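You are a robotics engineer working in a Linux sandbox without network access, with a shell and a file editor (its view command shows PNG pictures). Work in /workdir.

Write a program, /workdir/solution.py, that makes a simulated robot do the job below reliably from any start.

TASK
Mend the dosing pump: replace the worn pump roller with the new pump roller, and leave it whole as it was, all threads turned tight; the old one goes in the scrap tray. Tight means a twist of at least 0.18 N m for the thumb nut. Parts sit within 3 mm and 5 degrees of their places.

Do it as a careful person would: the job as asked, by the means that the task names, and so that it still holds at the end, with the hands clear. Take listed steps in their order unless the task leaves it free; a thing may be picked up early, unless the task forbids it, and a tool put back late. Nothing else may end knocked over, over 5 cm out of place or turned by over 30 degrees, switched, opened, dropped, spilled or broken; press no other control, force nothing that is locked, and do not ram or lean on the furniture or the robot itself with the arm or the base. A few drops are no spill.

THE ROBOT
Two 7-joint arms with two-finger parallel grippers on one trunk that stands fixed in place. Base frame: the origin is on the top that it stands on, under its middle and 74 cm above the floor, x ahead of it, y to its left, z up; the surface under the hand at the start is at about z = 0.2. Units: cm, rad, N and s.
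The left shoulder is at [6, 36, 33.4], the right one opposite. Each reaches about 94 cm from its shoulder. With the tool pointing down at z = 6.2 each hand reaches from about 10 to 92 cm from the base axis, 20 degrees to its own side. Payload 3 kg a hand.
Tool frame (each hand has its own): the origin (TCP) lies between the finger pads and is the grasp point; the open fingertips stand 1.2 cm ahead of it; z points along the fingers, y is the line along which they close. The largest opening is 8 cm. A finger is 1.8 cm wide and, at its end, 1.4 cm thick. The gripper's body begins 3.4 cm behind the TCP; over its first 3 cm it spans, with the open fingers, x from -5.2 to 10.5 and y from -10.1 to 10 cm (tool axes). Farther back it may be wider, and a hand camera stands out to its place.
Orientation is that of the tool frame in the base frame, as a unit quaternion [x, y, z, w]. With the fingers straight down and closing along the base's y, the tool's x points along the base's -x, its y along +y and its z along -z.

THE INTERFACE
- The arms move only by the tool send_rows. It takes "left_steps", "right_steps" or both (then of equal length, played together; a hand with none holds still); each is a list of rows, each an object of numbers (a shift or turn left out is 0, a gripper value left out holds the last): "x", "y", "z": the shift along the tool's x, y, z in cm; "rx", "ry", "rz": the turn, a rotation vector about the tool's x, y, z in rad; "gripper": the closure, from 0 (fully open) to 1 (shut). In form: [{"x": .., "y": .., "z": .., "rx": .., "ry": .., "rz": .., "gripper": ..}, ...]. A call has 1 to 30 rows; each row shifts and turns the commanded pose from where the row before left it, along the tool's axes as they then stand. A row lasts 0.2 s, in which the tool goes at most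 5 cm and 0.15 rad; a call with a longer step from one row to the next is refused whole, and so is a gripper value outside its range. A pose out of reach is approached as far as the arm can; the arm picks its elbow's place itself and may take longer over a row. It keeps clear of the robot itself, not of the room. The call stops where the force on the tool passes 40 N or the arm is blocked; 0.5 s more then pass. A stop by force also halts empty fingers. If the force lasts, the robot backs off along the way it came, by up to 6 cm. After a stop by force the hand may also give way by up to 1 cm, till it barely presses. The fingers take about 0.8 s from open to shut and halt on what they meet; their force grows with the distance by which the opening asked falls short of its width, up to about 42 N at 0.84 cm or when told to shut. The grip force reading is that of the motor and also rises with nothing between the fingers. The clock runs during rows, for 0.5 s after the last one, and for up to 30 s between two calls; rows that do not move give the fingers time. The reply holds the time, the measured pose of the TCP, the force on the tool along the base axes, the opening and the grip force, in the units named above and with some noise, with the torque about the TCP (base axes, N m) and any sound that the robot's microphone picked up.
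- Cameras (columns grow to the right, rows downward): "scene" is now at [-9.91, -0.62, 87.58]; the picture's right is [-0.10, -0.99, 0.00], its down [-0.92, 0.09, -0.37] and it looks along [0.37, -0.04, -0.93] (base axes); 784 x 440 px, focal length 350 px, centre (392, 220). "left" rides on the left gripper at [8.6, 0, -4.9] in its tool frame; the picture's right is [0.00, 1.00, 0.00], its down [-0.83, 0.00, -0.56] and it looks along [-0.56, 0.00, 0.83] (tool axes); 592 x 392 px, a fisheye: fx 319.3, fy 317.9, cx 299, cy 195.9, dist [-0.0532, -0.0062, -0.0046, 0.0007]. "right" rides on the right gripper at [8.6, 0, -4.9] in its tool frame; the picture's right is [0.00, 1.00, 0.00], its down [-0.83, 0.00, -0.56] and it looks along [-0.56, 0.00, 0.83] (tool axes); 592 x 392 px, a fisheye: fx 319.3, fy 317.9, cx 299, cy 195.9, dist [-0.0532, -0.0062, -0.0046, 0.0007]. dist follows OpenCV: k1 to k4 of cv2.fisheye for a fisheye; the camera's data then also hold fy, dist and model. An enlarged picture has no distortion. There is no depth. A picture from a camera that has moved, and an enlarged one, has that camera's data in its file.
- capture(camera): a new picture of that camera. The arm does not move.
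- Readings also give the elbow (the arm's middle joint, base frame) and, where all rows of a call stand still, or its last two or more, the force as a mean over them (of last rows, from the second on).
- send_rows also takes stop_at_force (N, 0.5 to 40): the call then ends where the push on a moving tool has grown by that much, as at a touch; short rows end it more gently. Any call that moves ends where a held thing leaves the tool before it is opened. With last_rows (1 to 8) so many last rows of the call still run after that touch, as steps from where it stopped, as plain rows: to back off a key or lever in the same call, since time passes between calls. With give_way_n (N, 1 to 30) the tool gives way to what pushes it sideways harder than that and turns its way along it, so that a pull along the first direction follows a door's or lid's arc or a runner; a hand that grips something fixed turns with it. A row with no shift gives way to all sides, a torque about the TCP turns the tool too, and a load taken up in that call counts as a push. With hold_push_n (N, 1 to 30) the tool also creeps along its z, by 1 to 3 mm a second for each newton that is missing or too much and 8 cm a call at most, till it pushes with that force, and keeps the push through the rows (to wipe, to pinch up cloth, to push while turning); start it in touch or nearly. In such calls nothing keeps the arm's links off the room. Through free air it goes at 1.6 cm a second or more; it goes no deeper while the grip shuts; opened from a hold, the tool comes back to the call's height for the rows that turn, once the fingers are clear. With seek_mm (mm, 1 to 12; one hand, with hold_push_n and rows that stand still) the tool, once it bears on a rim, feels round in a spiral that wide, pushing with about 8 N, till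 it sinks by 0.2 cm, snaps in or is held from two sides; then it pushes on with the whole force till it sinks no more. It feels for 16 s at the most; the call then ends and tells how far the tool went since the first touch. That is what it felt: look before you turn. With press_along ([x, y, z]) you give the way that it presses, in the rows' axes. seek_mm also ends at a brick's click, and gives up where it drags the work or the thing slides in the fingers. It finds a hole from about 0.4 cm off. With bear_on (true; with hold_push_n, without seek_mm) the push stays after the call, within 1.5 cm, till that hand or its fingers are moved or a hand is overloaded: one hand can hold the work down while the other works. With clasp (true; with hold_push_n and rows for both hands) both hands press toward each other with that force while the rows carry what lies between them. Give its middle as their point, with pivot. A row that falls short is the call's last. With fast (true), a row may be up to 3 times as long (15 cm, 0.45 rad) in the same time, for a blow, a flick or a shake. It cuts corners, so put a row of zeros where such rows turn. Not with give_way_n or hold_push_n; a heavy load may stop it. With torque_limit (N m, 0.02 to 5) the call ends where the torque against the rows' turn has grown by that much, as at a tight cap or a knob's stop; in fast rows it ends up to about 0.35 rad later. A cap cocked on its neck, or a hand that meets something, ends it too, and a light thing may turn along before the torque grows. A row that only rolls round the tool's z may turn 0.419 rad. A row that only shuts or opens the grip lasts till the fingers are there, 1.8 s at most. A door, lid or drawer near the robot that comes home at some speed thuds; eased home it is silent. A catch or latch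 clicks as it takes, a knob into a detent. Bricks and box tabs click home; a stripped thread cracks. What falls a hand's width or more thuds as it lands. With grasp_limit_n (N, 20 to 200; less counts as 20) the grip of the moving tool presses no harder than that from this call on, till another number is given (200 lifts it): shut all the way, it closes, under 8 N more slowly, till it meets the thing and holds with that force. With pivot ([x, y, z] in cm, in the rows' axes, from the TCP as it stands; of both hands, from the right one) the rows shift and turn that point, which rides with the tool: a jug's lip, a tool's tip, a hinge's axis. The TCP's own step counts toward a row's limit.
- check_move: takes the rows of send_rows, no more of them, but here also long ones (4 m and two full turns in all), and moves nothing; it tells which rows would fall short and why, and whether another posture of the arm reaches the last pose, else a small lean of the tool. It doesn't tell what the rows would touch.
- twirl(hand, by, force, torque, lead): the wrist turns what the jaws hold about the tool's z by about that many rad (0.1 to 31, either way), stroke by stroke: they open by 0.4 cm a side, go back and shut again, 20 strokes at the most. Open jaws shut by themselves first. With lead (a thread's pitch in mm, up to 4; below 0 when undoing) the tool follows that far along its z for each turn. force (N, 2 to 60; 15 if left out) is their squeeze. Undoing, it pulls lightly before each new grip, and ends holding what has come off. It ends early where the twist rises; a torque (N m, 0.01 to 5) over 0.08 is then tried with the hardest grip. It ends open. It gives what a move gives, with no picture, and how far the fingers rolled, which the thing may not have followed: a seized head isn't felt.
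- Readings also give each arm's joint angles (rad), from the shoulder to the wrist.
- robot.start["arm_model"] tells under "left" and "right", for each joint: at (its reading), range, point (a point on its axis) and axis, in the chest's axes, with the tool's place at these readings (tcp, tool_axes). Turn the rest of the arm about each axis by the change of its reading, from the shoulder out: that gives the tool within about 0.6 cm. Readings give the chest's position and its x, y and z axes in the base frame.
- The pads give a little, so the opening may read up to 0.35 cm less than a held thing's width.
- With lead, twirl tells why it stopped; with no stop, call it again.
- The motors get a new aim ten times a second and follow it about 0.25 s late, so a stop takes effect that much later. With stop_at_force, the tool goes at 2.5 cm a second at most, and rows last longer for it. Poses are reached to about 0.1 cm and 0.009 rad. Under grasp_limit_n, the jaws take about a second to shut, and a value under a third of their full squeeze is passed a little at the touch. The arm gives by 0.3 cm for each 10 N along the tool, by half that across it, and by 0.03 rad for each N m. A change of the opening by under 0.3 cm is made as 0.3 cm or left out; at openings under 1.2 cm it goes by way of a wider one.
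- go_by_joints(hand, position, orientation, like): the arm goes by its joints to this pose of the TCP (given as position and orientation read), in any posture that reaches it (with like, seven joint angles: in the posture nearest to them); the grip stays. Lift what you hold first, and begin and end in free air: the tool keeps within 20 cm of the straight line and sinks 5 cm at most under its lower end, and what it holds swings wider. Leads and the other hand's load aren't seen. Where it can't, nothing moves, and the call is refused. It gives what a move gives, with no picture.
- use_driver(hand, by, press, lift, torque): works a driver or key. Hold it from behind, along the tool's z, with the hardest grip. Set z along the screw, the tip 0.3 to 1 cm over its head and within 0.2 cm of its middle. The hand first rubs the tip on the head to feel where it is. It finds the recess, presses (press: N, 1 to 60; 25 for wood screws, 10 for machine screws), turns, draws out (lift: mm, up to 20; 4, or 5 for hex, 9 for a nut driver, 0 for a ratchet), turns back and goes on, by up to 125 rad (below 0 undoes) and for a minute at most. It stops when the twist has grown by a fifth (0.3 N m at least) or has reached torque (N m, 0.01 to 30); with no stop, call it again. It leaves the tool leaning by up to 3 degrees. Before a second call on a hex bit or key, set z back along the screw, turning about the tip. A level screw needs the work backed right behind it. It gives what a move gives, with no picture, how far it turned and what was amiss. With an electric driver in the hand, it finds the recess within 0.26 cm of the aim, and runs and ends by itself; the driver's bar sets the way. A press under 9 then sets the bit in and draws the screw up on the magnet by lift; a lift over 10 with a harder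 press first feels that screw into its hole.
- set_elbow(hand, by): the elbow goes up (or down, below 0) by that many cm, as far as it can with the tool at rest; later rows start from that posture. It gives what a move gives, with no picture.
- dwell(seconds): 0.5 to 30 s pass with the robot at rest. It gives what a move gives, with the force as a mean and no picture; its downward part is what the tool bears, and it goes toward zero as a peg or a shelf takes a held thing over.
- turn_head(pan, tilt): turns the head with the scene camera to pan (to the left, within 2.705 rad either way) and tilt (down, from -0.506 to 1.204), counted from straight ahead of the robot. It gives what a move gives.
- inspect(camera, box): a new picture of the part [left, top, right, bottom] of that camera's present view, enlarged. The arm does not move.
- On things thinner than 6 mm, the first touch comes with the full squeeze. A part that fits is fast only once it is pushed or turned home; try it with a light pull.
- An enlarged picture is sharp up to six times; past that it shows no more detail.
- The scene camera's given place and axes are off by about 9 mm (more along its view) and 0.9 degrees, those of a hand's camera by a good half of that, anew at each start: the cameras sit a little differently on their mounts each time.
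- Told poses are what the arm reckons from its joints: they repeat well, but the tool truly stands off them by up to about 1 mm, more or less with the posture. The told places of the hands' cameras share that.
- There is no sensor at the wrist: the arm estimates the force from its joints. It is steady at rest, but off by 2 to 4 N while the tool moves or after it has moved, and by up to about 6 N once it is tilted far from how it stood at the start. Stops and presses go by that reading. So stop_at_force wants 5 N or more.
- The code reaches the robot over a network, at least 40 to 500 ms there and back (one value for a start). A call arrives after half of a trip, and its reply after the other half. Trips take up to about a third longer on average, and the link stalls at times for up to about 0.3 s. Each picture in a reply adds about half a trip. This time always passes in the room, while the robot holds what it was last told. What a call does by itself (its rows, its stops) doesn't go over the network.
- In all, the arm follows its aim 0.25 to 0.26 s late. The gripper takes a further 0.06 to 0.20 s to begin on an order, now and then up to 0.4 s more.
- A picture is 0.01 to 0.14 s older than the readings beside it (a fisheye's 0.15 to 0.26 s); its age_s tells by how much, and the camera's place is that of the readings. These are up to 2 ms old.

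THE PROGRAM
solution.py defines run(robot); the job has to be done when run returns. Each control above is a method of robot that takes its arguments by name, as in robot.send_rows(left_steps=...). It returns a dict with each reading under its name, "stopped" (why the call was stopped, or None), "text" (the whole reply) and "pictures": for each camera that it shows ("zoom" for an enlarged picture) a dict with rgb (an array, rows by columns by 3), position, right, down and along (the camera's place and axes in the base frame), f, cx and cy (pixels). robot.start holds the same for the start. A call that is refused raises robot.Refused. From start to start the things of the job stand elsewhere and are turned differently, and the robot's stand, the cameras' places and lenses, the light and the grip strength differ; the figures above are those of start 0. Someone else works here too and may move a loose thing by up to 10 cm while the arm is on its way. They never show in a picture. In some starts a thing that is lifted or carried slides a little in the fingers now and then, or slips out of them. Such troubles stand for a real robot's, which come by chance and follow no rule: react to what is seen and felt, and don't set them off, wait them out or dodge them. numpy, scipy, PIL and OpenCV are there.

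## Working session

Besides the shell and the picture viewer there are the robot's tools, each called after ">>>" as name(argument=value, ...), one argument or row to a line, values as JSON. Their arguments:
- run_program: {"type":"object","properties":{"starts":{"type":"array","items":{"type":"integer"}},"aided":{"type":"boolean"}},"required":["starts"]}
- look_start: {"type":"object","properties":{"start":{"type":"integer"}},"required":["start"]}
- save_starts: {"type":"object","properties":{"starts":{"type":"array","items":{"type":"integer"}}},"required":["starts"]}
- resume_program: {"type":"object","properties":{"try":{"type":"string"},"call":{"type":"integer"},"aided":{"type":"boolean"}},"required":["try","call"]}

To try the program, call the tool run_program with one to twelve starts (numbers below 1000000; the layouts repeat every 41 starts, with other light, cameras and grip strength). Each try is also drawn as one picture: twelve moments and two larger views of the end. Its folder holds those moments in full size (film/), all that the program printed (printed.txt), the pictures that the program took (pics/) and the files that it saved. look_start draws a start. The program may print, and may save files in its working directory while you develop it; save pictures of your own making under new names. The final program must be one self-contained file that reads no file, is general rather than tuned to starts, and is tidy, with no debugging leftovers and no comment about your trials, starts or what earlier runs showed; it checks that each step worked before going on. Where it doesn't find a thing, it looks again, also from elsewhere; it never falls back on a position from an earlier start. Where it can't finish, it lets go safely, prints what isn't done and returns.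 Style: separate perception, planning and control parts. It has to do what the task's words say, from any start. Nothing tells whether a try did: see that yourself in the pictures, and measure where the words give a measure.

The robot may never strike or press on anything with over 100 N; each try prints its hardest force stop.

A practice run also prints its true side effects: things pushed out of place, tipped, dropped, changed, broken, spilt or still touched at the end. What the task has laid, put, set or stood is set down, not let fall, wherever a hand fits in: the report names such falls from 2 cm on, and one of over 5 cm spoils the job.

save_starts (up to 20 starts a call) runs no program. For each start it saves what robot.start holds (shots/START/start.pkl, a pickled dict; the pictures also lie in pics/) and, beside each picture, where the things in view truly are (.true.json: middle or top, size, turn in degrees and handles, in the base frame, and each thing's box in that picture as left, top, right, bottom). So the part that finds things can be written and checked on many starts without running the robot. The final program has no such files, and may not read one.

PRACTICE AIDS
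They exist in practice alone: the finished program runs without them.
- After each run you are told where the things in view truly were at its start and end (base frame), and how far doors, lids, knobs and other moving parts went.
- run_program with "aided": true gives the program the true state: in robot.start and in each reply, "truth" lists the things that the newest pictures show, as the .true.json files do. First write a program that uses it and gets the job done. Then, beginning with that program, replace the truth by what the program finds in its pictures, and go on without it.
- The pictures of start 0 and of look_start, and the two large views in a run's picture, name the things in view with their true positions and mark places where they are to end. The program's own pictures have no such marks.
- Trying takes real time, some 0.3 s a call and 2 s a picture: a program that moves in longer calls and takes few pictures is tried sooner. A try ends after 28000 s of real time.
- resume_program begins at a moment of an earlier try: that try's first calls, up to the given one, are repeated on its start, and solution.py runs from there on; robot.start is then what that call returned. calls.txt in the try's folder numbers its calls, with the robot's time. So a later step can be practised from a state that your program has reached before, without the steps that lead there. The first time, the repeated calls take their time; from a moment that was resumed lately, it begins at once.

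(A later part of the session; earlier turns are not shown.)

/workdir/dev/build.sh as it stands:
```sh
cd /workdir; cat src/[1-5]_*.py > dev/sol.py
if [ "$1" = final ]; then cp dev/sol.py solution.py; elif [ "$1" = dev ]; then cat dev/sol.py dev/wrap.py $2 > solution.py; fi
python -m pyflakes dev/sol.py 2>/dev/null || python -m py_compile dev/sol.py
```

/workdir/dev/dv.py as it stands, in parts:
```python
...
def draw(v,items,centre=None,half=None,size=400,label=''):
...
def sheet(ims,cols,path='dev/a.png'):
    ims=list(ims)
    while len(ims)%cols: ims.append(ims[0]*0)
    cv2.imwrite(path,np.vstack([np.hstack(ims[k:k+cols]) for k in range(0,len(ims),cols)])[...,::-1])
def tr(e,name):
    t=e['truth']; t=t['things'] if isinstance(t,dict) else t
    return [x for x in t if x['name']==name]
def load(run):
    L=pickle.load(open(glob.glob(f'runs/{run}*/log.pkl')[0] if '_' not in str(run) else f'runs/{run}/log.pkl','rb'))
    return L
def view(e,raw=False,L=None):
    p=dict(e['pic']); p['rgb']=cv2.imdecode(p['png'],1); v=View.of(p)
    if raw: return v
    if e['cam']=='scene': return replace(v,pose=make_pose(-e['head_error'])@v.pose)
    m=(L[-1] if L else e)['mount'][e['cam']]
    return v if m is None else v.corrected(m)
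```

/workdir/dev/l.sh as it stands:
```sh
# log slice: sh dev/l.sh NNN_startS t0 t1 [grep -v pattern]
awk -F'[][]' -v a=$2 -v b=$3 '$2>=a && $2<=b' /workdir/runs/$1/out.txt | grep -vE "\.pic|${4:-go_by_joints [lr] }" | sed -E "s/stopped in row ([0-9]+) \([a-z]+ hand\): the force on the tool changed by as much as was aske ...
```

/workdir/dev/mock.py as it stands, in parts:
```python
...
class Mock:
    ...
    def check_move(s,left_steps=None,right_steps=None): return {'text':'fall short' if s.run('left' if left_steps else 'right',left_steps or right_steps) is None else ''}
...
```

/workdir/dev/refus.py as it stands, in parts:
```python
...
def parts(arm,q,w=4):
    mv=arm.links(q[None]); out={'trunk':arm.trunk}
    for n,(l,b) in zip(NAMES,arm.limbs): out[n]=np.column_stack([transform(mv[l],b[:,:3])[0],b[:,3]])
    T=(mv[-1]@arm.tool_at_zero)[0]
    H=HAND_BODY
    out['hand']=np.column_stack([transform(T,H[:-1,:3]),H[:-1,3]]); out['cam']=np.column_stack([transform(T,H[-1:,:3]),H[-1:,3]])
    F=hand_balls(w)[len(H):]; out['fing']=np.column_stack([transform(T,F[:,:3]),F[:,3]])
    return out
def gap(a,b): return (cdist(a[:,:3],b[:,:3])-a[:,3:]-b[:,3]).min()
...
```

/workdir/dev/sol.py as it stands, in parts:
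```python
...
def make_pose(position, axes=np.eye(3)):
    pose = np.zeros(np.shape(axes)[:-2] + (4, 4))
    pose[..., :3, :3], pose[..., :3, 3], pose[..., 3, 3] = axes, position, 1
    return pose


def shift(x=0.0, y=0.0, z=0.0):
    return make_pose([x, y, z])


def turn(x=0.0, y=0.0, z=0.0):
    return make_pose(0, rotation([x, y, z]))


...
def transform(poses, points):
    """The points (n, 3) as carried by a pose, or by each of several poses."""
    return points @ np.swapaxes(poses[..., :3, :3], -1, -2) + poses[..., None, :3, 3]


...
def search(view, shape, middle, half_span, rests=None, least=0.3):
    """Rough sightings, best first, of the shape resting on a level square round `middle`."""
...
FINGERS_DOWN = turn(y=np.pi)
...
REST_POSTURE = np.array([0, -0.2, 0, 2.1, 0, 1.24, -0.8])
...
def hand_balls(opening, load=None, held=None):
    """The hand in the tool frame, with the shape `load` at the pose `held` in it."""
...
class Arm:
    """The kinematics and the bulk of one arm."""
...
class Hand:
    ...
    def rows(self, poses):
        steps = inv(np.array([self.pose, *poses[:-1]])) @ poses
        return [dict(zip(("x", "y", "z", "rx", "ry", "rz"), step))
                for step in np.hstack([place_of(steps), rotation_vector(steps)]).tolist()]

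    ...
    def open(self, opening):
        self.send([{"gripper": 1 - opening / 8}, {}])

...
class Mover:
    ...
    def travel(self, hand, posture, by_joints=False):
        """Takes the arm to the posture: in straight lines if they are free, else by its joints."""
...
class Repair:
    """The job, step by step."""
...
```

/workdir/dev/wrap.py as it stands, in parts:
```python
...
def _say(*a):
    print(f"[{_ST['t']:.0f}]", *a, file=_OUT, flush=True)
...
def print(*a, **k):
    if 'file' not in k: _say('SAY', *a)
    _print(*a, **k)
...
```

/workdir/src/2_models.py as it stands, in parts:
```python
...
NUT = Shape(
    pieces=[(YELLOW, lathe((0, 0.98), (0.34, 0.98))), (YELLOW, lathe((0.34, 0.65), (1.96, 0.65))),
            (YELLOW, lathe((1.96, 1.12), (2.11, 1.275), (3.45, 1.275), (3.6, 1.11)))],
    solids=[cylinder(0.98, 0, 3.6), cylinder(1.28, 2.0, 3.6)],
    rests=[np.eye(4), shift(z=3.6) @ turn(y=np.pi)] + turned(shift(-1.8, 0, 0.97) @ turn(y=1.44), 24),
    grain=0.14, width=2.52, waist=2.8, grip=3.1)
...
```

```bash
cd /workdir && sh dev/l.sh 012_start28 0 2200 "   \.|joint_way|REFUSED|check_move|sightings" 150 | head -90
```

```text
[57] survey_pump: left [ 0.73 0.21 0.84 0.01 -0.01 -0. 0. ] [30.9 35.57 0.2 ] head [1.35 0.22 0. ] leaflet [47.74 33.88 0.2 ] bare 483 (pic 13)
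[71] examine: scrap tray True sc 0.89 [34.61 18.17 1.36] lean 0.0 ERR [-0.29 0.17 0.76] truetilt None (pic 15)
[117] examine: new roller True sc 0.89 [23.8 56.26 1.3 ] lean 0.0 ERR [-0.2 0.06 0. ] truetilt 0 (pic 26)
[117] SAY Done: look round.
[128] examine: first thumb nut True sc 0.92 [30.88 29.58 9.09] lean 0.0 ERR [-0.12 0.08 -0.01] truetilt 0 (pic 28)
[128] plan_pick: first thumb nut left Aside cost 3.9 slant -0 (pic 28)
[137] confirm: first thumb nut [ 0.01 -0.03 0. ] sc 0.86 [30.89 29.55 9.09] lean 0.0 ERR [-0.11 0.05 -0.01] truetilt 0 (pic 29)
[340] check_load: first thumb nut sc 0.51 held [ 0.03 -0.01 3.11] -0.0 [31. 29.52 10.25] lean 0.7 ERR [0. 0.02 0.05] truetilt 2 (pic 30)
[342] check_load: first thumb nut sc 0.74 held [ 0.06 -0.03 3.09] -0.0 [30.96 29.54 12.33] lean 0.7 ERR [-0.04 0.04 0.03] truetilt 2 (pic 31)
[351] check_load: first thumb nut sc 0.11 held [ 0.06 -0.03 3.09] -0.0 [33.9 52.13 5.23] lean 0.2 ERR [-0. 0.03 0.43] truetilt 1 (pic 33)
[366] examine: first thumb nut True sc 0.94 [33.7 52. 1.93] lean 0.0 ERR [-0.2 0.1 -0.07] truetilt 0 (pic 35)
[376] examine: second thumb nut True sc 0.88 [30.88 41.58 9.11] lean 0.0 ERR [-0.12 0.08 0.01] truetilt 0 (pic 37)
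[376] plan_pick: second thumb nut left Aside cost 3.6 slant -0 (pic 37)
[380] confirm: second thumb nut [-0.02 -0.02 0. ] sc 0.83 [30.86 41.56 9.11] lean 0.0 ERR [-0.14 0.06 0.01] truetilt 0 (pic 38)
[573] check_load: second thumb nut sc 0.49 held [0.04 0. 3.15] -0.0 [31. 41.52 10.27] lean 0.5 ERR [-0. 0.02 0.07] truetilt 1 (pic 39)
[576] check_load: second thumb nut sc 0.54 held [ 0.08 -0.01 3.17] -0.0 [30.94 41.52 12.23] lean 0.5 ERR [-0.06 0.02 0.03] truetilt 1 (pic 40)
[587] check_load: second thumb nut sc 0.81 held [0.18 0.02 3.2 ] -0.0 [41.24 47.62 5.14] lean 0.1 ERR [-0.16 0.02 -0.06] truetilt 1 (pic 42)
[603] examine: second thumb nut True sc 0.91 [41.36 47.63 2.02] lean 0.0 ERR [-0.14 0.03 0.02] truetilt 0 (pic 44)
[603] SAY Done: take off the nuts.
[617] examine: cover True sc 0.75 [30.85 35.57 8.59] lean 0.0 ERR [-0.15 0.07 -0.01] truetilt 0 yawerr -0.0 (pic 46)
[617] plan_pick: cover left Aside cost 3.6 slant -0 (pic 46)
[622] confirm: cover [0.04 0.01 0. ] sc 0.70 [30.89 35.58 8.59] lean 0.0 ERR [-0.11 0.08 -0.01] truetilt 0 yawerr -0.0 (pic 47)
[627] check_load: cover sc 0.62 held [-0.08 -0.04 3.45] 0.2 [30.85 35.59 8.59] lean 0.0 ERR [-0.15 0.09 -0.01] truetilt 0 yawerr -0.2 (pic 48)
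[630] check_load: cover sc 0.67 held [-0.09 -0.05 3.46] 0.2 [30.77 35.58 11.82] lean 0.0 ERR [-0.23 0.08 -0.08] truetilt 0 yawerr -0.2 (pic 49)
[643] check_load: cover sc 0.64 held [-0.09 -0.04 3.48] 0.2 [41.36 56.66 5.16] lean 0.3 ERR [-0.14 0.16 0.06] truetilt 1 yawerr 1.2 (pic 51)
[659] examine: cover True sc 0.78 [41.46 56.46 2.02] lean 0.0 ERR [-0.14 0.16 0.02] truetilt 0 yawerr -0.2 (pic 53)
[659] SAY Done: take off the cover.
[675] examine: worn roller True sc 0.82 [28.68 35.55 6.95] lean 0.0 ERR [-0.12 0.05 0.05] truetilt 0 (pic 56)
[682] examine: worn roller True sc 0.79 [28.66 35.54 6.93] lean 0.0 ERR [-0.14 0.04 0.03] truetilt 0 (pic 58)
[682] plan_pick: worn roller left IntoTray cost 7.8 slant -0 (pic 58)
[688] confirm: worn roller [-0.05 -0.01 0. ] sc 0.76 [28.61 35.53 6.93] lean 0.0 ERR [-0.19 0.03 0.03] truetilt 0 (pic 59)
[694] check_load: worn roller sc 0.66 held [-0.1 -0.01 2.35] -0.0 [28.69 35.51 6.95] lean 0.0 ERR [-0.11 0.01 0.05] truetilt 0 (pic 60)
[697] check_load: worn roller sc 0.81 held [-0.11 -0. 2.37] -0.0 [28.69 35.47 10.17] lean 0.1 ERR [-0.11 -0.03 0.07] truetilt 1 (pic 61)
[713] examine: scrap tray True sc 0.83 [34.6 18.03 1.28] lean 0.0 ERR [-0.3 0.03 0.68] truetilt None (pic 63)
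[717] check_load: worn roller sc 0.45 held [-0.14 -0.01 2.31] -0.0 [34.64 18.01 4.95] lean 0.1 ERR [0.04 0.11 0.05] truetilt 1 (pic 64)
[733] examine: worn roller True sc 0.72 [34.38 18.01 1.68] lean 0.0 ERR [-0.12 0.11 -0.02] truetilt 0 (pic 66)
[740] examine: scrap tray True sc 0.94 [34.62 18.02 1.27] lean 0.0 ERR [-0.28 0.02 0.67] truetilt None (pic 68)
[740] SAY Done: scrap the worn roller.
[753] examine: new roller True sc 0.92 [23.78 56.27 1.25] lean 0.0 ERR [-0.22 0.07 -0.05] truetilt 0 (pic 70)
[753] plan_pick: new roller left OntoSeat cost 1.8 slant -0 (pic 70)
[757] confirm: new roller [-0.05 -0.02 0. ] sc 0.96 [23.73 56.25 1.25] lean 0.0 ERR [-0.27 0.05 -0.05] truetilt 0 (pic 71)
[763] check_load: new roller sc 0.60 held [-0.03 0.02 2.49] 0.0 [23.72 56.24 1.24] lean 0.0 ERR [-0.18 -0.06 -0.06] truetilt 0 (pic 72)
[766] check_load: new roller sc 0.57 held [-0.06 0.02 2.43] 0.0 [23.72 56.2 4.38] lean 0.0 ERR [-0.18 -0.1 -0.02] truetilt 0 (pic 73)
[772] check_load: new roller sc 0.72 held [-0.04 -0.01 2.39] 0.0 [28.7 35.7 10.26] lean 0.5 ERR [-0.2 0. 0.06] truetilt 1 (pic 74)
[774] check_load: new roller sc 0.81 held [ 0.03 -0.05 2.37] 0.0 [28.74 35.62 9.65] lean 0.2 ERR [-0.16 0.12 0.05] truetilt 0 (pic 75)
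[793] examine: new roller True sc 0.90 [28.67 35.54 6.89] lean 0.0 ERR [-0.13 0.04 -0.01] truetilt 0 (pic 77)
[793] SAY Done: fit the new roller.
[804] examine: cover True sc 0.78 [41.35 56.45 1.98] lean 0.0 ERR [-0.25 0.15 -0.02] truetilt 0 yawerr -0.4 (pic 79)
[804] plan_pick: cover left OntoSeat cost 3.0 slant -0 (pic 79)
[816] confirm: cover [0.03 0.01 0. ] sc 0.76 [41.38 56.46 1.98] lean 0.0 ERR [-0.22 0.16 -0.02] truetilt 0 yawerr -0.4 (pic 80)
[822] check_load: cover sc 0.63 held [-0.05 -0.03 3.4 ] 0.3 [41.37 56.46 1.99] lean 0.0 ERR [-0.13 0.16 -0.01] truetilt 0 yawerr -0.3 (pic 81)
[825] check_load: cover sc 0.62 held [-0.04 -0.02 3.39] 0.3 [41.31 56.44 5.24] lean 0.0 ERR [-0.19 0.24 -0.06] truetilt 0 yawerr -0.3 (pic 82)
[836] check_load: cover sc 0.69 held [-0.04 -0.03 3.36] 0.3 [30.92 35.55 11.8 ] lean 0.1 ERR [-0.18 0.05 0. ] truetilt 0 yawerr -0.3 (pic 83)
[838] check_load: cover sc 0.67 held [-0.04 -0.04 3.39] 0.3 [30.91 35.57 10.83] lean 0.1 ERR [-0.19 0.07 -0.07] truetilt 0 yawerr -0.4 (pic 84)
[855] examine: cover True sc 0.68 [30.93 35.57 8.6 ] lean 0.0 ERR [-0.17 0.07 0. ] truetilt 0 yawerr 0.4 (pic 86)
[855] SAY Done: put the cover back.
[864] examine: first thumb nut True sc 0.91 [33.76 51.99 1.97] lean 0.0 ERR [-0.14 0.09 -0.03] truetilt 0 (pic 88)
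[864] plan_pick: first thumb nut left OntoStud cost 2.1 slant -0 (pic 88)
[868] confirm: first thumb nut [0.02 0.02 0. ] sc 0.87 [33.78 52. 1.97] lean 0.0 ERR [-0.12 0.1 -0.03] truetilt 0 (pic 89)
[874] check_load: first thumb nut sc 0.63 held [0.01 0.03 3.01] -0.0 [33.78 52.01 1.97] lean 0.1 ERR [-0.12 0.01 -0.03] truetilt 0 (pic 90)
[877] check_load: first thumb nut sc 0.62 held [-0.02 0.05 3.02] -0.0 [33.76 52.02 5.29] lean 0.0 ERR [-0.14 0.02 -0.01] truetilt 0 (pic 91)
[886] check_load: first thumb nut sc 0.84 held [-0.06 0.09 2.97] -0.0 [30.82 29.64 12.35] lean 0.1 ERR [-0.08 0.04 0.05] truetilt 0 (pic 92)
[888] check_load: first thumb nut sc 0.82 held [-0.07 0.1 2.95] -0.0 [30.86 29.59 10.81] lean 0.1 ERR [-0.14 0.09 0.01] truetilt 0 (pic 93)
[1090] examine: first thumb nut True sc 0.90 [30.9 29.55 9.13] lean 0.0 ERR [-0.1 0.05 0.03] truetilt 0 (pic 95)
[1102] examine: second thumb nut True sc 0.93 [41.34 47.69 1.95] lean 0.0 ERR [-0.16 0.09 -0.05] truetilt 0 (pic 97)
[1102] plan_pick: second thumb nut left OntoStud cost 1.6 slant -0 (pic 97)
[1106] confirm: second thumb nut [-0.05 -0.04 -0. ] sc 0.95 [41.29 47.65 1.95] lean 0.0 ERR [-0.21 0.05 -0.05] truetilt 0 (pic 98)
[1111] check_load: second thumb nut sc 0.77 held [ 0.04 -0.03 2.98] 0.0 [41.29 47.67 2.01] lean 0.0 ERR [-0.21 -0.03 0.01] truetilt 0 (pic 99)
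[1115] check_load: second thumb nut sc 0.87 held [ 0.14 -0.07 2.95] 0.0 [41.29 47.78 5.32] lean 0.0 ERR [-0.11 0.08 0.02] truetilt 0 (pic 100)
[1122] check_load: second thumb nut sc 0.44 held [ 0.13 -0.07 2.97] 0.0 [30.92 41.56 12.31] lean 0.3 ERR [0.12 0.06 0.01] truetilt 0 (pic 101)
[1124] check_load: second thumb nut sc 0.38 held [ 0.13 -0.06 2.99] 0.0 [30.94 41.58 10.77] lean 0.2 ERR [0.14 0.08 0.07] truetilt 0 (pic 102)
[1159] examine: second thumb nut False sc 0.00 [30.94 41.58 10.14] lean 0.2 ERR [-0.06 12.08 1.04] truetilt 0 (pic 103)
[1270] examine: second thumb nut False sc 0.01 [31.83 30.64 10.6 ] lean 0.4 ERR [0.83 1.14 1.5 ] truetilt 0 (pic 119)
[1270] SAY Trying again, as the second thumb nut is not to be found.
[1300] examine: second thumb nut True sc 0.87 [20.08 32.25 1.42] lean 93.2 ERR [-0.12 0.05 0.12] truetilt 90 (pic 122)
[1300] plan_pick: second thumb nut left OntoStud none (pic 122)
[1300] plan_pick: second thumb nut left Aside none (pic 122)
[1300] plan_pick: second thumb nut left Aside none (pic 122)
[1323] plan_pick: second thumb nut right Aside none (pic 122)
[1323] plan_pick: second thumb nut right Aside none (pic 122)
[1323] SAY Trying again, as no hand can get at the second thumb nut.
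[1358] examine: second thumb nut True sc 0.88 [20.07 32.25 1.35] lean 92.2 ERR [-0.13 0.05 0.05] truetilt 90 (pic 124)
[1358] plan_pick: second thumb nut left OntoStud none (pic 124)
[1358] plan_pick: second thumb nut left Aside none (pic 124)
[1358] plan_pick: second thumb nut left Aside none (pic 124)
[1378] plan_pick: second thumb nut right Aside none (pic 124)
[1378] plan_pick: second thumb nut right Aside none (pic 124)
[1378] SAY Trying again, as no hand can get at the second thumb nut.
[1431] examine: second thumb nut True sc 0.89 [20.1 32.28 1.26] lean 89.9 ERR [-0.1 0.08 -0.04] truetilt 90 (pic 128)
[1431] plan_pick: second thumb nut left OntoStud none (pic 128)
```

```bash
cd /workdir && cat > dev/probe_trunk.py <<'EOF'

def _main(robot):
    import re
    job = _ST['job'] = Repair(robot)
    hand, other = job.mover.hands
    base = other.arm.shoulder * [1, 1, 0]
    q = REST_POSTURE.copy(); q[0] = 1.3 * other.arm.axes[0, 2]
    job.mover.travel(other, q, by_joints=True)
    hand.open(3.4)
    out = []
    for bearing in (-1.55, -1.0, -0.5, 0.0):
        for yaw in np.arange(8) * np.pi / 4:
            def pose(r, z, lean): return make_pose(base) @ turn(z=bearing) @ shift(r, 0, z) @ turn(y=lean) @ turn(z=yaw) @ FINGERS_DOWN
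            for z, lean in ((2, 0), (7, 0), (14, 0), (2, 0.6), (7, 0.6)):
                rs = 26 - 0.6 * np.arange(27)
                poses = np.array([pose(30, 25, lean), pose(28, z, lean)] + [pose(r, z, lean) for r in rs])
                text = robot.r.check_move(right_steps=hand.rows(poses))['text']
                out.append((bearing, yaw, z, lean, poses, text))
                _say(bearing, round(yaw, 2), z, lean, re.sub(r'(, \d+)+', '', text)[:150])
    _pickle.dump((out, other.posture), open('probe.pkl', 'wb'))
EOF
sh dev/build.sh dev dev/probe_trunk.py
```

```text
(no output)
```

>>> run_program(
  starts=[17],
  aided=true,
)

```text
start 17: the program ran to its end; ended at 14 s after 163 calls; force stops 0; side effects: none; picture: runs/013_start17/film.png
truly, at the start (base frame, cm): pump roller middle [13.3, 24.4, 1.1], turned -4.0 degrees; pump roller middle [27.1, 8.6, 6.9], turned -90.0 degrees; pump roller middle [27.1, 12.4, 6.9], turned -90.0 degrees; pump cover middle [26.0, 10.5, 8.6], turned -90.0 degrees; thumb nut middle [26.0, 16.5, 9.1], turned -90.0 degrees; thumb nut middle [26.0, 4.5, 9.1], turned -90.0 degrees; worn pump roller middle [23.8, 10.5, 6.9], turned -90.0 degrees; doser scrap top [30.8, -8.8, 0.6], turned -75.0 degrees; dosing pump leaflet middle [53.9, 17.3, 13.5], turned -88.0 degrees; coffee cup middle [81.2, -3.9, 17.3], turned -20.0 degrees; onion end middle [80.0, 14.1, 15.9], turned -70.0 degrees; dinner plate middle [83.5, 16.5, 15.2], turned -50.0 degrees; cabbage stalk middle [83.0, 19.0, 16.0], turned -90.0 degrees; carrot end middle [85.9, 13.2, 15.8], turned -79.0 degrees; saucer middle [79.0, -17.0, 14.9], turned -90.0 degrees; scrap tray middle [30.8, -8.8, 1.3], turned -75.0 degrees
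truly, at the end (base frame, cm): pump roller middle [13.3, 24.4, 1.1], turned -4.0 degrees; pump roller middle [27.1, 8.6, 6.9], turned -90.0 degrees; pump roller middle [27.1, 12.4, 6.9], turned -90.0 degrees; pump cover middle [26.0, 10.5, 8.6], turned -90.0 degrees; thumb nut middle [26.0, 16.5, 9.1], turned -90.0 degrees; thumb nut middle [26.0, 4.5, 9.1], turned -90.0 degrees; worn pump roller middle [23.8, 10.5, 6.9], turned -90.0 degrees; doser scrap top [30.8, -8.8, 0.6], turned -75.0 degrees; dosing pump leaflet middle [53.9, 17.3, 13.5], turned -88.0 degrees; coffee cup middle [81.2, -3.9, 17.3], turned -20.0 degrees; onion end middle [80.0, 14.1, 15.9], turned -70.0 degrees; dinner plate middle [83.5, 16.5, 15.2], turned -50.0 degrees; cabbage stalk middle [83.0, 19.0, 16.0], turned -90.0 degrees; carrot end middle [85.9, 13.2, 15.8], turned -79.0 degrees; saucer middle [79.0, -17.0, 14.9], turned -90.0 degrees; scrap tray middle [30.8, -8.8, 1.3], turned -75.0 degrees
```

```bash
cd /workdir && sh dev/l.sh 012_start28 1110 1160 "zzz" 330; echo; cat > dev/t11.py <<'EOF'
import sys; sys.path.insert(0,'dev')
from refus import *
out,q=pickle.load(open('runs/013_start17/probe.pkl','rb'))
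st=pickle.load(open('shots/17/start.pkl','rb')); arms={k:Arm(st,k) for k in('left','right')}
B=parts(arms['left'],q)
import collections
rows=collections.defaultdict(list)
for b,yaw,z,lean,poses,text in out:
    m=re.search(r'\(row (\d+): (.*?);',text)
    if not m: rows[b,round(yaw,1)].append('   free   '); continue
    i=int(m[1])-1
    if 'body' not in m[2] or i<3: rows[b,round(yaw,1)].append(f'{i}:{m[2][-8:]}'); continue
    T=poses[i]; H=hand_balls(3.4); H=np.column_stack([transform(T,H[:,:3]),H[:,3]])
    r=norm(H[:,:2]-[6,36],axis=1)-H[:,3]; k=r.argmin()
    rows[b,round(yaw,1)].append(f'g{gap(H,B["trunk"]):.1f} r{r[k]:.1f}@{H[k,2]:.0f}')
for k,v in rows.items(): print(k,' | '.join(v))
EOF
python dev/t11.py
```

```text
[1110] .467 l 2 {'grasp_limit_n': 200} [41.29 47.61 3.19] F [0. 0. 1.1] Mz 0.1 w 2.45 
[1111] check_load: second thumb nut sc 0.77 held [ 0.04 -0.03 2.98] 0.0 [41.29 47.67 2.01] lean 0.0 ERR [-0.21 -0.03 0.01] truetilt 0 (pic 99)
[1114] .470 l 7 {saf: 35} [41.23 47.62 6.48] F [-0.4 0.1 -1. ] Mz -0.05 w 2.45 
[1115] check_load: second thumb nut sc 0.87 held [ 0.14 -0.07 2.95] 0.0 [41.29 47.78 5.32] lean 0.0 ERR [-0.11 0.08 0.02] truetilt 0 (pic 100)
[1115] joint_way: 3 rise 4 from [-1.88 0.84 1.28 2.67 -1.41 0.81 -1.87] to [-1.96 -0.33 1.53 2.7 -2.47 -0.55 -2.6 ] (pic 100)
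[1117] .473 go_by_joints l 0 [46.13 48.55 12.73] F [-0.8 -0.1 -1.1] Mz 0.04 w 2.45 
[1119] .474 go_by_joints l 0 [42.53 43.68 14.15] F [-0.7 -1.2 -1.2] Mz 0.03 w 2.45 
[1119] REFUSED go_by_joints it found no way there; nothing moved {'hand': 'left', 'position': [30.786357013216687, 41.714795691193494, 13.44736000055389], 'orientation': [0.7088840808188086, -0.7053179133341687, 0.002252579131989662, -0.0022196799005553087], 'like': [-1.9625439183153008, -0.3307730704912313, 1.5293935968954275, 
[1121] .477 l 7 [30.79 41.68 13.48] F [ 0. -0.6 -0.6] Mz -0.07 w 2.45 
[1122] check_load: second thumb nut sc 0.44 held [ 0.13 -0.07 2.97] 0.0 [30.92 41.56 12.31] lean 0.3 ERR [0.12 0.06 0.01] truetilt 0 (pic 101)
[1124] .480 l 4 {saf: 12.0} [30.86 41.72 11.95] F [ 0.1 -1. -0.4] Mz 0.07 w 2.45 
[1124] check_load: second thumb nut sc 0.38 held [ 0.13 -0.06 2.99] 0.0 [30.94 41.58 10.77] lean 0.2 ERR [0.14 0.08 0.07] truetilt 0 (pic 102)
[1126] .483 l 1 {saf: 12.0} [30.86 41.68 11.74] F [ 0.5 -0.3 0.3] Mz 0.0 w 2.45 
[1127] .484 l 19 {saf: 6.0} [30.86 41.71 11.33] F [ 0.6 -0.3 0.9] Mz 0.13 w 2.45 STOP touch7
[1147] .485 twirl l 0 {'by': 18.85, 'force': 25, 'lead': 1.0, 'torque': 0.3} [30.87 41.81 11.02] F [-0.7 -0.5 0.5] Mz 0.02 w 0.0 1.047 STOP the grip shut on nothing 
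[1149] .486 l 5 {saf: 35} [30.85 41.78 13.5 ] F [-0.3 0.1 -0.5] Mz -0.01 w 0.0 
[1149] joint_way: 5 rise 60 from [-1.96 -0.37 1.51 2.71 -2.41 -0.57 -0.57] to [-2.22 1.47 1.84 2.9 -1.29 1.53 -2.45] (pic 102)
[1151] .487 go_by_joints l 0 [41.73 50.63 15.02] F [-0.8 -1.1 -0.1] Mz 0.06 w 0.0 
[1152] .488 go_by_joints l 0 [44.69 64.97 19.92] F [-1.3 -1.1 0.1] Mz -0.01 w 0.0 
[1154] .489 go_by_joints l 0 [44.5 59.28 18.33] F [ 0.1 0.5 -1.3] Mz 0.06 w 0.0 
[1156] .490 go_by_joints l 0 [41.28 50.57 17.63] F [-2.1 0.2 -0.2] Mz -0.12 w 0.0 
[1156] REFUSED go_by_joints it found no way there; nothing moved {'hand': 'left', 'position': [34.93758779161385, 41.576394127117275, 18.938629788325965], 'orientation': [1.0, 2.5714540276341745e-10, -1.9983521397787278e-09, 1.510300186823387e-09], 'like': [-2.218250370250825, 1.4677288108711493, 1.8367260715484277, 2.9036154938
[1158] .493 l 6 [34.9 41.57 19. ] F [-0.1 -0.2 -0.2] Mz 0.12 w 0.0 
[1159] examine: second thumb nut False sc 0.00 [30.94 41.58 10.14] lean 0.2 ERR [-0.06 12.08 1.04] truetilt 0 (pic 103)

(-1.55, np.float64(0.0)) 0:t's body | 0:t's body | 0:t's body | 0:t's body | 0:t's body
(-1.55, np.float64(0.8)) 0:t's body | 0:t's body | 0:t's body | 1:t's body | 1:t's body
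(-1.55, np.float64(1.6)) 2:t's body | g2.4 r9.1@16 | 18:ther arm | 0:t's body | 0:t's body
(-1.55, np.float64(2.4)) 1:t's body | 1:t's body | 1:t's body | 1:t's body | 1:t's body
(-1.55, np.float64(3.1)) g1.3 r8.8@9 | g2.0 r8.8@14 | 25:ther arm | 0:t's body | 0:t's body
(-1.55, np.float64(3.9)) 1:t's body | 1:t's body | 1:t's body | 1:t's body | 1:t's body
(-1.55, np.float64(4.7)) 0:t's body | 0:t's body | 0:t's body | 0:houlder) | 0:houlder)
(-1.55, np.float64(5.5)) 0:t's body | 0:t's body | 0:t's body | 0:houlder) | 0:houlder)
(-1.0, np.float64(0.0)) g2.0 r9.1@9 | g2.3 r9.1@14 | 18:ther arm | g2.4 r9.1@13 | 26:ther arm
(-1.0, np.float64(0.8)) g1.4 r9.0@11 | g2.2 r9.0@16 | 19:ther arm | g0.5 r9.8@10 | g2.6 r9.8@15
(-1.0, np.float64(1.6)) g1.6 r9.1@11 | g2.4 r9.1@16 | 18:ther arm | g3.0 r9.8@11 | g3.1 r9.8@16
(-1.0, np.float64(2.4)) g1.0 r8.4@11 | g1.7 r8.4@16 | 19:ther arm | g-0.1 r9.2@10 | g2.6 r9.7@15
(-1.0, np.float64(3.1)) g1.7 r9.5@9 | 20:ther arm | 19:ther arm | g0.7 r9.7@9 | g2.4 r9.7@14
(-1.0, np.float64(3.9)) g1.8 r9.5@11 | g2.2 r9.0@16 | 19:ther arm | g0.5 r9.8@10 | g2.6 r9.8@15
(-1.0, np.float64(4.7)) 0:t's body | 0:t's body | 0:t's body | 0:houlder) | 0:houlder)
(-1.0, np.float64(5.5)) 0:t's body | 0:t's body | 0:t's body | g-0.1 r9.2@10 | g2.6 r9.7@15
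(-0.5, np.float64(0.0)) g2.0 r9.1@9 | g2.3 r9.1@14 | 14:ther arm | g2.4 r9.1@13 | 26:ther arm
(-0.5, np.float64(0.8)) g1.0 r8.5@11 | 16:ther arm | 14:ther arm | g-0.1 r9.2@10 | g2.6 r9.8@15
(-0.5, np.float64(1.6)) g1.6 r9.1@11 | g2.4 r9.1@16 | 14:ther arm | g3.0 r9.8@11 | g3.1 r9.8@16
(-0.5, np.float64(2.4)) g1.4 r9.0@11 | 15:ther arm | 14:ther arm | g0.5 r9.8@10 | g2.6 r9.8@15
(-0.5, np.float64(3.1)) 20:ther arm | 15:ther arm | 14:ther arm | g0.7 r9.7@9 | g2.4 r9.7@14
(-0.5, np.float64(3.9)) 0:t's body | 0:t's body | 0:t's body | 0:houlder) | 0:houlder)
(-0.5, np.float64(4.7)) 0:t's body | 0:t's body | 0:t's body | 0:houlder) | 0:houlder)
(-0.5, np.float64(5.5)) g5.7 r14.0@11 | 5:ther arm | 2:ther arm | g0.5 r9.8@10 | 23:ther arm
(0.0, np.float64(0.0)) g2.0 r9.1@9 | g2.3 r9.1@14 | 4:ther arm | 0:tretched | 0:tretched
(0.0, np.float64(0.8)) g1.0 r8.5@11 | 12:ther arm | 4:ther arm | 0:tretched | 0:tretched
(0.0, np.float64(1.6)) g1.6 r9.1@11 | 12:ther arm | 4:ther arm | 0:tretched | 0:tretched
(0.0, np.float64(2.4)) g1.4 r9.0@11 | 12:ther arm | 5:ther arm | 0:tretched | 0:tretched
(0.0, np.float64(3.1)) 0:houlder) | 0:houlder) | 0:houlder) | 0:houlder) | 0:houlder)
(0.0, np.float64(3.9)) 0:houlder) | 0:houlder) | 0:houlder) | 0:houlder) | 0:houlder)
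(0.0, np.float64(4.7)) 0:houlder) | 0:houlder) | 0:houlder) | 0:houlder) | 0:houlder)
(0.0, np.float64(5.5)) 1:ther arm | 1:ther arm | 1:ther arm | 0:tretched | 0:tretched
```

```bash
cd /workdir && for f in runs/0{09,11,12}_start*/out.txt; do grep -B7 -E "twirl .*'lead': 1.0" $f | grep -vE "\.pic" | python -c "
import sys,re,numpy as np
L=sys.stdin.read().split('\n')
for i,l in enumerate(L):
    if 'twirl' in l and i>2 and \"'stop_at_force': 6\" in L[i-1]+L[i-2] and 'twirl' not in L[i-2]:
        c=[x for x in L[max(0,i-5):i] if 'check_load' in x]
        t=[x for x in L[i-2:i] if \"'stop_at_force': 6\" in x][0]
        if not c: continue
        m=re.search(r'sc ([\d.]+) held \[(.*?)\].*?\[(.*?)\].*ERR \[(.*?)\]',c[-1]); held,p,e=[np.array(m[k].split(),float) for k in(2,3,4)]
        z=float(re.search(r'\} \[(.*?)\]',t)[1].split()[2]); z2=float(re.search(r'\} \[(.*?)\]',l)[1].split()[2])
        print('$f'[5:-8],l.split()[0],'sc',m[1],'held',held,'true xy',(p-e)[:2].round(2),'foot est',round(z-held[2],2),'true',round(z-held[2]-e[2],2),'seek' if 'seek' in L[i-1] else '','dz',round(z2-z,2),l[-30:])
"; done; cat > dev/t12.py <<'EOF'
from dv import *
L=load('012_start28'); ims=[]
for i in (98,99,100,101,102,90,92,93):
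    e=L[i]; v=view(e,L=L)
    t=min(tr(e,'thumb nut'),key=lambda x:norm(v.eye-x['centre']))
    T=make_pose(np.array(t['centre'])-[0.13,-0.06,1.8])
    ims.append(draw(v,[(NUT,T)],label=i))
sheet(ims,4)
EOF
PYTHONPATH=dev python dev/t12.py
```

```text
009_start5 [917] sc 0.84 held [0.08 0.05 3.07] true xy [ 49.2 -40.6] foot est 7.94 true 7.96  dz -0.21 .62  0.03  0.41  0.93] 18.85  
009_start5 [1122] sc 0.79 held [0.01 0.04 3.09] true xy [ 57.6 -49.1] foot est 7.9 true 7.9  dz -0.12 .27  0.26  0.56  0.34] 18.85  
011_start0 [855] sc 0.69 held [-0.03  0.04  3.13] true xy [26.  16.5] foot est 7.95 true 7.91  dz -0.22 17  0.3   0.6   2.07] 18.326  
011_start0 [1074] sc 0.66 held [ 0.05 -0.02  2.98] true xy [25.9  4.6] foot est 8.0 true 7.92  dz -0.28 56 -0.06  0.41  1.86] 17.977  
011_start2 [1129] sc 0.87 held [-0.02  0.06  3.05] true xy [31.  21.5] foot est 7.9 true 7.95  dz -0.16 93  0.21  0.67  2.08] 18.326  
011_start2 [1349] sc 0.86 held [-0.02  0.08  3.04] true xy [31.   9.6] foot est 7.93 true 7.91  dz -0.19 2.32  0.32  0.53  2.08] 18.5  
011_start22 [996] sc 0.86 held [-0.06 -0.04  3.08] true xy [31.1 16.5] foot est 7.92 true 7.88  dz -0.41 2.09  0.4   0.63  2.07] 18.5  
011_start22 [1221] sc 0.81 held [ 0.03 -0.05  3.01] true xy [31.1  4.5] foot est 7.92 true 7.88  dz -0.41 48 -0.04  0.44  1.92] 18.151  
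011_start3 [895] sc 0.84 held [ 0.07 -0.06  3.1 ] true xy [31.  16.5] foot est 7.89 true 7.89  dz -0.29 2.09  0.44  0.65  2.08] 18.5  
011_start3 [1114] sc 0.81 held [0.08 0.01 3.12] true xy [31.   4.6] foot est 7.92 true 7.95  dz -0.36 47 -0.07  0.46  1.79] 17.977  
012_start1 [858] sc 0.88 held [0.05 0.05 3.04] true xy [31.  21.5] foot est 7.99 true 7.99  dz -0.14 .91 -0.34  0.72 -0.18] 18.85  
012_start1 [1059] sc 0.80 held [-0.06 -0.01  3.06] true xy [31.1  9.6] foot est 7.94 true 7.94  dz -0.27 2.32  0.32  0.55  2.07] 18.5  
012_start24 [924] sc 0.88 held [ 0.13 -0.01  3.02] true xy [26.  16.4] foot est 7.99 true 7.92  dz -0.43 .17 -0.3   0.59 -0.17] 18.85  
012_start24 [1131] sc 0.86 held [0.08 0.03 3.07] true xy [26.   4.6] foot est 7.91 true 7.92  dz -0.28 56 -0.07  0.43  1.85] 17.977  
012_start28 [955] sc 0.82 held [-0.07  0.1   2.95] true xy [31.  29.5] foot est 7.94 true 7.93  dz -0.15 76  2.12 -0.57 -3.13] 18.675  
012_start28 [1147] sc 0.38 held [ 0.13 -0.06  2.99] true xy [30.8 41.5] foot est 8.34 true 8.27  dz -0.31 STOP the grip shut on nothing 
012_start28 [1851] sc 0.69 held [ 0.14 -0.08  3.07] true xy [30.9 41.4] foot est 8.31 true 8.25  dz -0.04 m has no room for the strokes 
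012_start6 [851] sc 0.77 held [ 0.19 -0.    2.97] true xy [31.1 21.4] foot est 8.03 true 7.95  dz -0.28 .91 -0.41  0.72 -0.14] 18.85  
012_start6 [1052] sc 0.74 held [ 0.04 -0.05  2.99] true xy [30.9  9.6] foot est 8.32 true 8.27  dz -0.16 2.33  0.31  0.53  2.07] 18.5  Traceback (most recent call last):
  File "/workdir/dev/t12.py", line 1, in <module>
    from dv import *
  File "/workdir/dev/dv.py", line 2, in <module>
    from sol import *
  File "/workdir/dev/sol.py", line 12, in <module>
    import cv2
ModuleNotFoundError: No module named 'cv2'
```

View /workdir/dev/a.png

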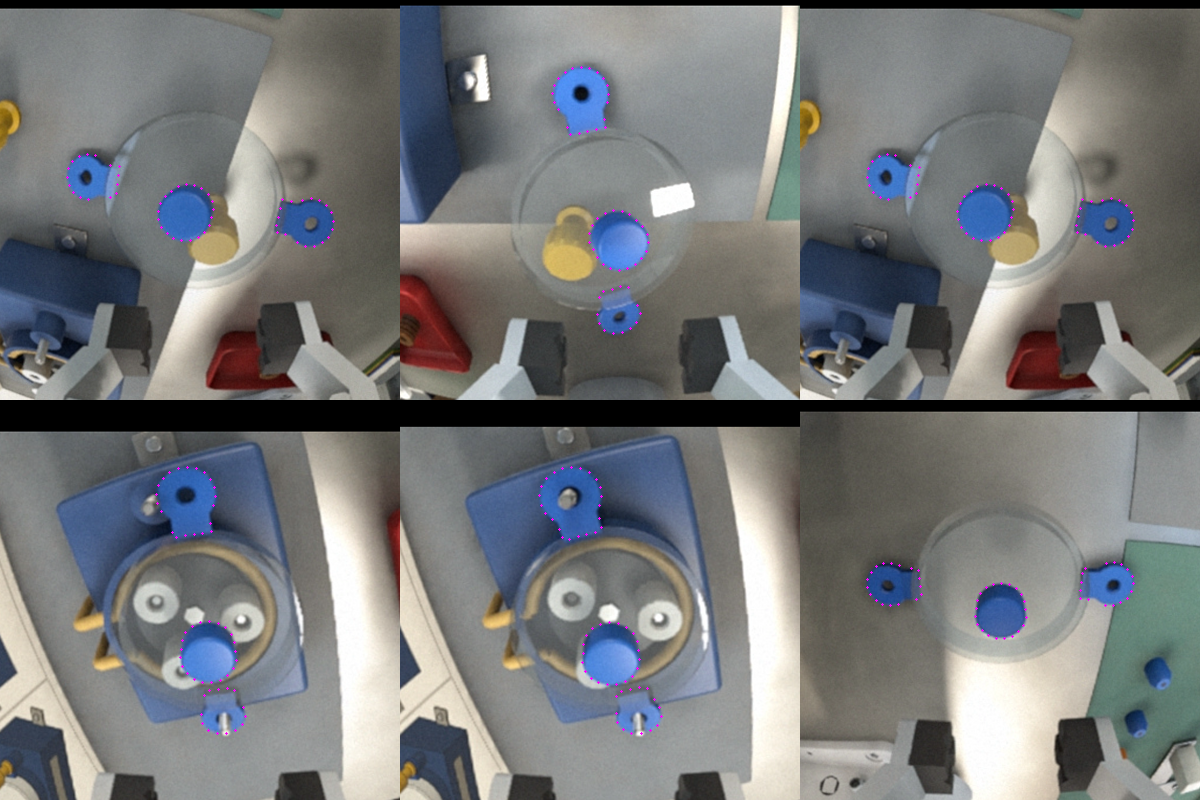

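```bash
cd /workdir && sh dev/l.sh 012_start28 1430 1830 "   \.|joint_way|REFUSED|check_move|sightings" 150 | head -60; sh dev/l.sh 012_start28 1826 1875 "REFUSED" 230; grep -E "twirl" runs/012_start28/out.txt | cut -c1-300; python dev/t12.py
```

```text
[1431] examine: second thumb nut True sc 0.89 [20.1 32.28 1.26] lean 89.9 ERR [-0.1 0.08 -0.04] truetilt 90 (pic 128)
[1431] plan_pick: second thumb nut left OntoStud none (pic 128)
[1431] plan_pick: second thumb nut left Aside none (pic 128)
[1431] plan_pick: second thumb nut left Aside none (pic 128)
[1449] plan_pick: second thumb nut right Aside none (pic 128)
[1449] plan_pick: second thumb nut right Aside none (pic 128)
[1449] SAY Trying again, as no hand can get at the second thumb nut.
[1475] examine: second thumb nut True sc 0.86 [20.07 32.25 1.41] lean 93.3 ERR [-0.13 0.05 0.11] truetilt 90 (pic 130)
[1475] plan_pick: second thumb nut left OntoStud none (pic 130)
[1475] plan_pick: second thumb nut left Aside none (pic 130)
[1475] plan_pick: second thumb nut left Aside none (pic 130)
[1492] plan_pick: second thumb nut right Aside none (pic 130)
[1492] plan_pick: second thumb nut right Aside none (pic 130)
[1492] SAY Trying again, as no hand can get at the second thumb nut.
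[1599] examine: second thumb nut True sc 0.85 [30.9 29.56 9.14] lean 0.0 ERR [-0.1 0.06 0.04] truetilt 0 (pic 144)
[1599] plan_pick: second thumb nut left OntoStud cost 6.4 slant -0 (pic 144)
[1608] confirm: second thumb nut [ 0.02 -0.01 0. ] sc 0.93 [30.92 29.55 9.14] lean 0.0 ERR [-0.08 0.05 0.04] truetilt 0 (pic 145)
[1798] check_load: second thumb nut sc 0.77 held [ 0.09 -0.02 3.15] -0.0 [31.01 29.58 10.24] lean 0.6 ERR [0.01 0.08 0.04] truetilt 0 (pic 146)
[1801] check_load: second thumb nut sc 0.82 held [ 0.15 -0.04 3.13] -0.0 [30.86 29.57 12.34] lean 0.5 ERR [-0.14 0.07 0.04] truetilt 0 (pic 147)
[1807] check_load: second thumb nut sc 0.66 held [ 0.14 -0.06 3.08] -0.0 [30.86 41.6 12.34] lean 0.3 ERR [-0.04 0.2 0.04] truetilt 0 (pic 148)
[1810] check_load: second thumb nut sc 0.69 held [ 0.14 -0.08 3.07] -0.0 [30.84 41.6 10.86] lean 0.1 ERR [-0.06 0.2 0.06] truetilt 0 (pic 149)
[1851] .797 twirl l 0 {'by': 18.85, 'force': 25, 'lead': 1.0, 'torque': 0.3} [31.22 41.53 11.34] F [-2. 8.4 -1.1] Mz -0.24 w 2.45 4.259 STOP the arm has no room for the strokes 
[1853] .798 l 5 {saf: 35} [31.25 41.28 13.62] F [-0.2 0.2 -0.6] Mz -0.22 w 2.43 
[1853] joint_way: 8 rise 60 from [ 1.01 0.14 -1.29 2.63 -2.88 -0.5 -3.62] to [ 1.03 -1.21 -1.29 2.78 -1. 1.57 0.65] (pic 149)
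[1857] .801 l 7 [43.4 35.5 15.59] F [-1.6 0.5 -0.7] Mz -0.1 w 2.43 
[1859] .802 go_by_joints l 0 [52.97 30.15 20.38] F [-2. -0.6 -1.5] Mz 0.01 w 2.43 
[1860] .803 go_by_joints l 0 [55.14 33.46 22. ] F [-0.3 -0.3 -1.3] Mz 0.05 w 2.43 
[1862] .804 go_by_joints l 0 [54.94 38.11 22.24] F [-0.4 -0.8 -0.8] Mz 0.16 w 2.43 
[1864] .805 go_by_joints l 0 [52.02 42.19 21.12] F [-0.4 -0.2 0.2] Mz 0.14 w 2.43 
[1865] .806 go_by_joints l 0 [46.86 44.24 19.33] F [ 0.4 0.3 -0.8] Mz 0.1 w 2.43 
[1866] .807 go_by_joints l 0 [40.27 43.9 18.12] F [-0.1 0.3 -0.5] Mz 0.04 w 2.43 
[1868] .808 go_by_joints l 0 [33.04 41.62 18.63] F [ 1.4 0.7 -1.5] Mz 0.03 w 2.41 
[1874] .812 l 15 [35. 41.48 19.39] F [ 0.5 0.4 -0.1] Mz 0.02 w 2.41 
[1875] examine: second thumb nut False sc 0.32 [35.02 41.46 10.61] lean 179.7 ERR [ 0.02 -0.04 -6.79] truetilt 2 (pic 151)
[212]    .103 twirl l 0 {'by': -18.85, 'force': 25, 'lead': -1.0} [31.01 29.53 10.54] F [ 0.9 -0.4 -0.3] Mz 0.03 w 3.9 q [-0.45  0.17  0.77  2.63  2.87 -0.39  1.67] -15.202  
[277]    .107 twirl l 0 {'by': -18.85, 'force': 25, 'lead': -1.0} [31.02 29.56 10.83] F [ 0.6 -0.2 -0.9] Mz -0.04 w 3.97 q [-0.49  0.16  0.81  2.63  2.87 -0.4   1.68] -12.566  
[338]    .109 twirl l 0 {'by': -18.85, 'force': 25, 'lead': -1.0} [30.99 29.5  11.57] F [-0.2 -0.5 -1.2] Mz -0.06 w 2.45 q [-0.59  0.14  0.92  2.63  2.88 -0.42  1.7 ] -12.566 STOP it has come off its thread and is still held 
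[449]    .149 twirl l 0 {'by': -18.85, 'force': 25, 'lead': -1.0} [31.02 41.55 10.6 ] F [-0.3 -0.5 -1. ] Mz -0.12 w 3.91 q [-0.88  0.16  0.74  2.63  2.87 -0.4   1.65] -15.708  
[512]    .151 twirl l 0 {'by': -18.85, 'force': 25, 'lead': -1.0} [31.01 41.53 10.85] F [-0.9 -0.8 -0.4] Mz 0.02 w 3.91 q [-0.89  0.15  0.75  2.64  2.87 -0.4   1.66] -12.566  
[571]    .153 twirl l 0 {'by': -18.85, 'force': 25, 'lead': -1.0} [31.01 41.47 11.63] F [-0.4 -1.2 -1.2] Mz -0.06 w 2.53 q [-0.97  0.14  0.84  2.63  2.88 -0.43  1.67] -12.566 STOP it has come off its thread and is still held 
[955]    .428 twirl l 0 {'by': 18.85, 'force': 25, 'lead': 1.0, 'torque': 0.3} [31.01 29.49 10.74] F [ 0.6  0.  -0.1] Mz -0.04 w 3.86 q [-1.    0.48  1.5   2.76  2.12 -0.57 -3.13] 18.675  
[1019]    .430 twirl l 0 {'by': 18.85, 'force': 25, 'lead': 1.0, 'torque': 0.3} [31.1  29.6  10.29] F [-0.2 -0.8 -1.1] Mz 0.04 w 3.88 q [-0.96  0.48  1.45  2.75  2.13 -0.57 -3.57] 12.025  
[1067]    .433 twirl l 0 {'by': 18.85, 'force': 25, 'lead': 1.0, 'torque': 0.3} [31.02 29.5  10.38] F [-0.5 -1.5 -0.9] Mz -0.07 w 3.86 q [-0.48  0.18  0.84  2.64  2.8  -0.39 -0.92] 6.877 STOP the twist at the wrist rose to the torque asked for 
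[1147]    .485 twirl l 0 {'by': 18.85, 'force': 25, 'lead': 1.0, 'torque': 0.3} [30.87 41.81 11.02] F [-0.7 -0.5  0.5] Mz 0.02 w 0.0 q [-2.11 -0.43  1.64  2.75 -2.2  -0.55 -0.79] 1.047 STOP the grip shut on nothing 
[1687]    .773 twirl l 0 {'by': -18.85, 'force': 25, 'lead': -1.0} [31.05 29.53 10.71] F [-0.6  0.6 -0.3] Mz -0.04 w 3.95 q [ 1.47  0.47 -1.46  2.74 -2.17 -0.57  1.77] -17.122  
[1764]    .777 twirl l 0 {'by': -18.85, 'force': 25, 'lead': -1.0} [31.02 29.54 10.91] F [ 0.  -1.9 -0.3] Mz 0.08 w 3.86 q [ 1.49  0.47 -1.48  2.75 -2.16 -0.58  1.77] -15.708  
[1796]    .779 twirl l 0 {'by': -18.85, 'force': 25, 'lead': -1.0} [31.08 29.54 11.6 ] F [-0.4  1.4 -0.6] Mz -0.23 w 2.45 q [ 1.53  0.45 -1.52  2.74 -2.21 -0.58  1.66] -6.109 STOP it has come off its thread and is still held 
[1851]    .797 twirl l 0 {'by': 18.85, 'force': 25, 'lead': 1.0, 'torque': 0.3} [31.22 41.53 11.34] F [-2.   8.4 -1.1] Mz -0.24 w 2.45 q [ 0.56  0.16 -0.84  2.62 -2.88 -0.43 -3.63] 4.259 STOP the arm has no room for the strokes 
```

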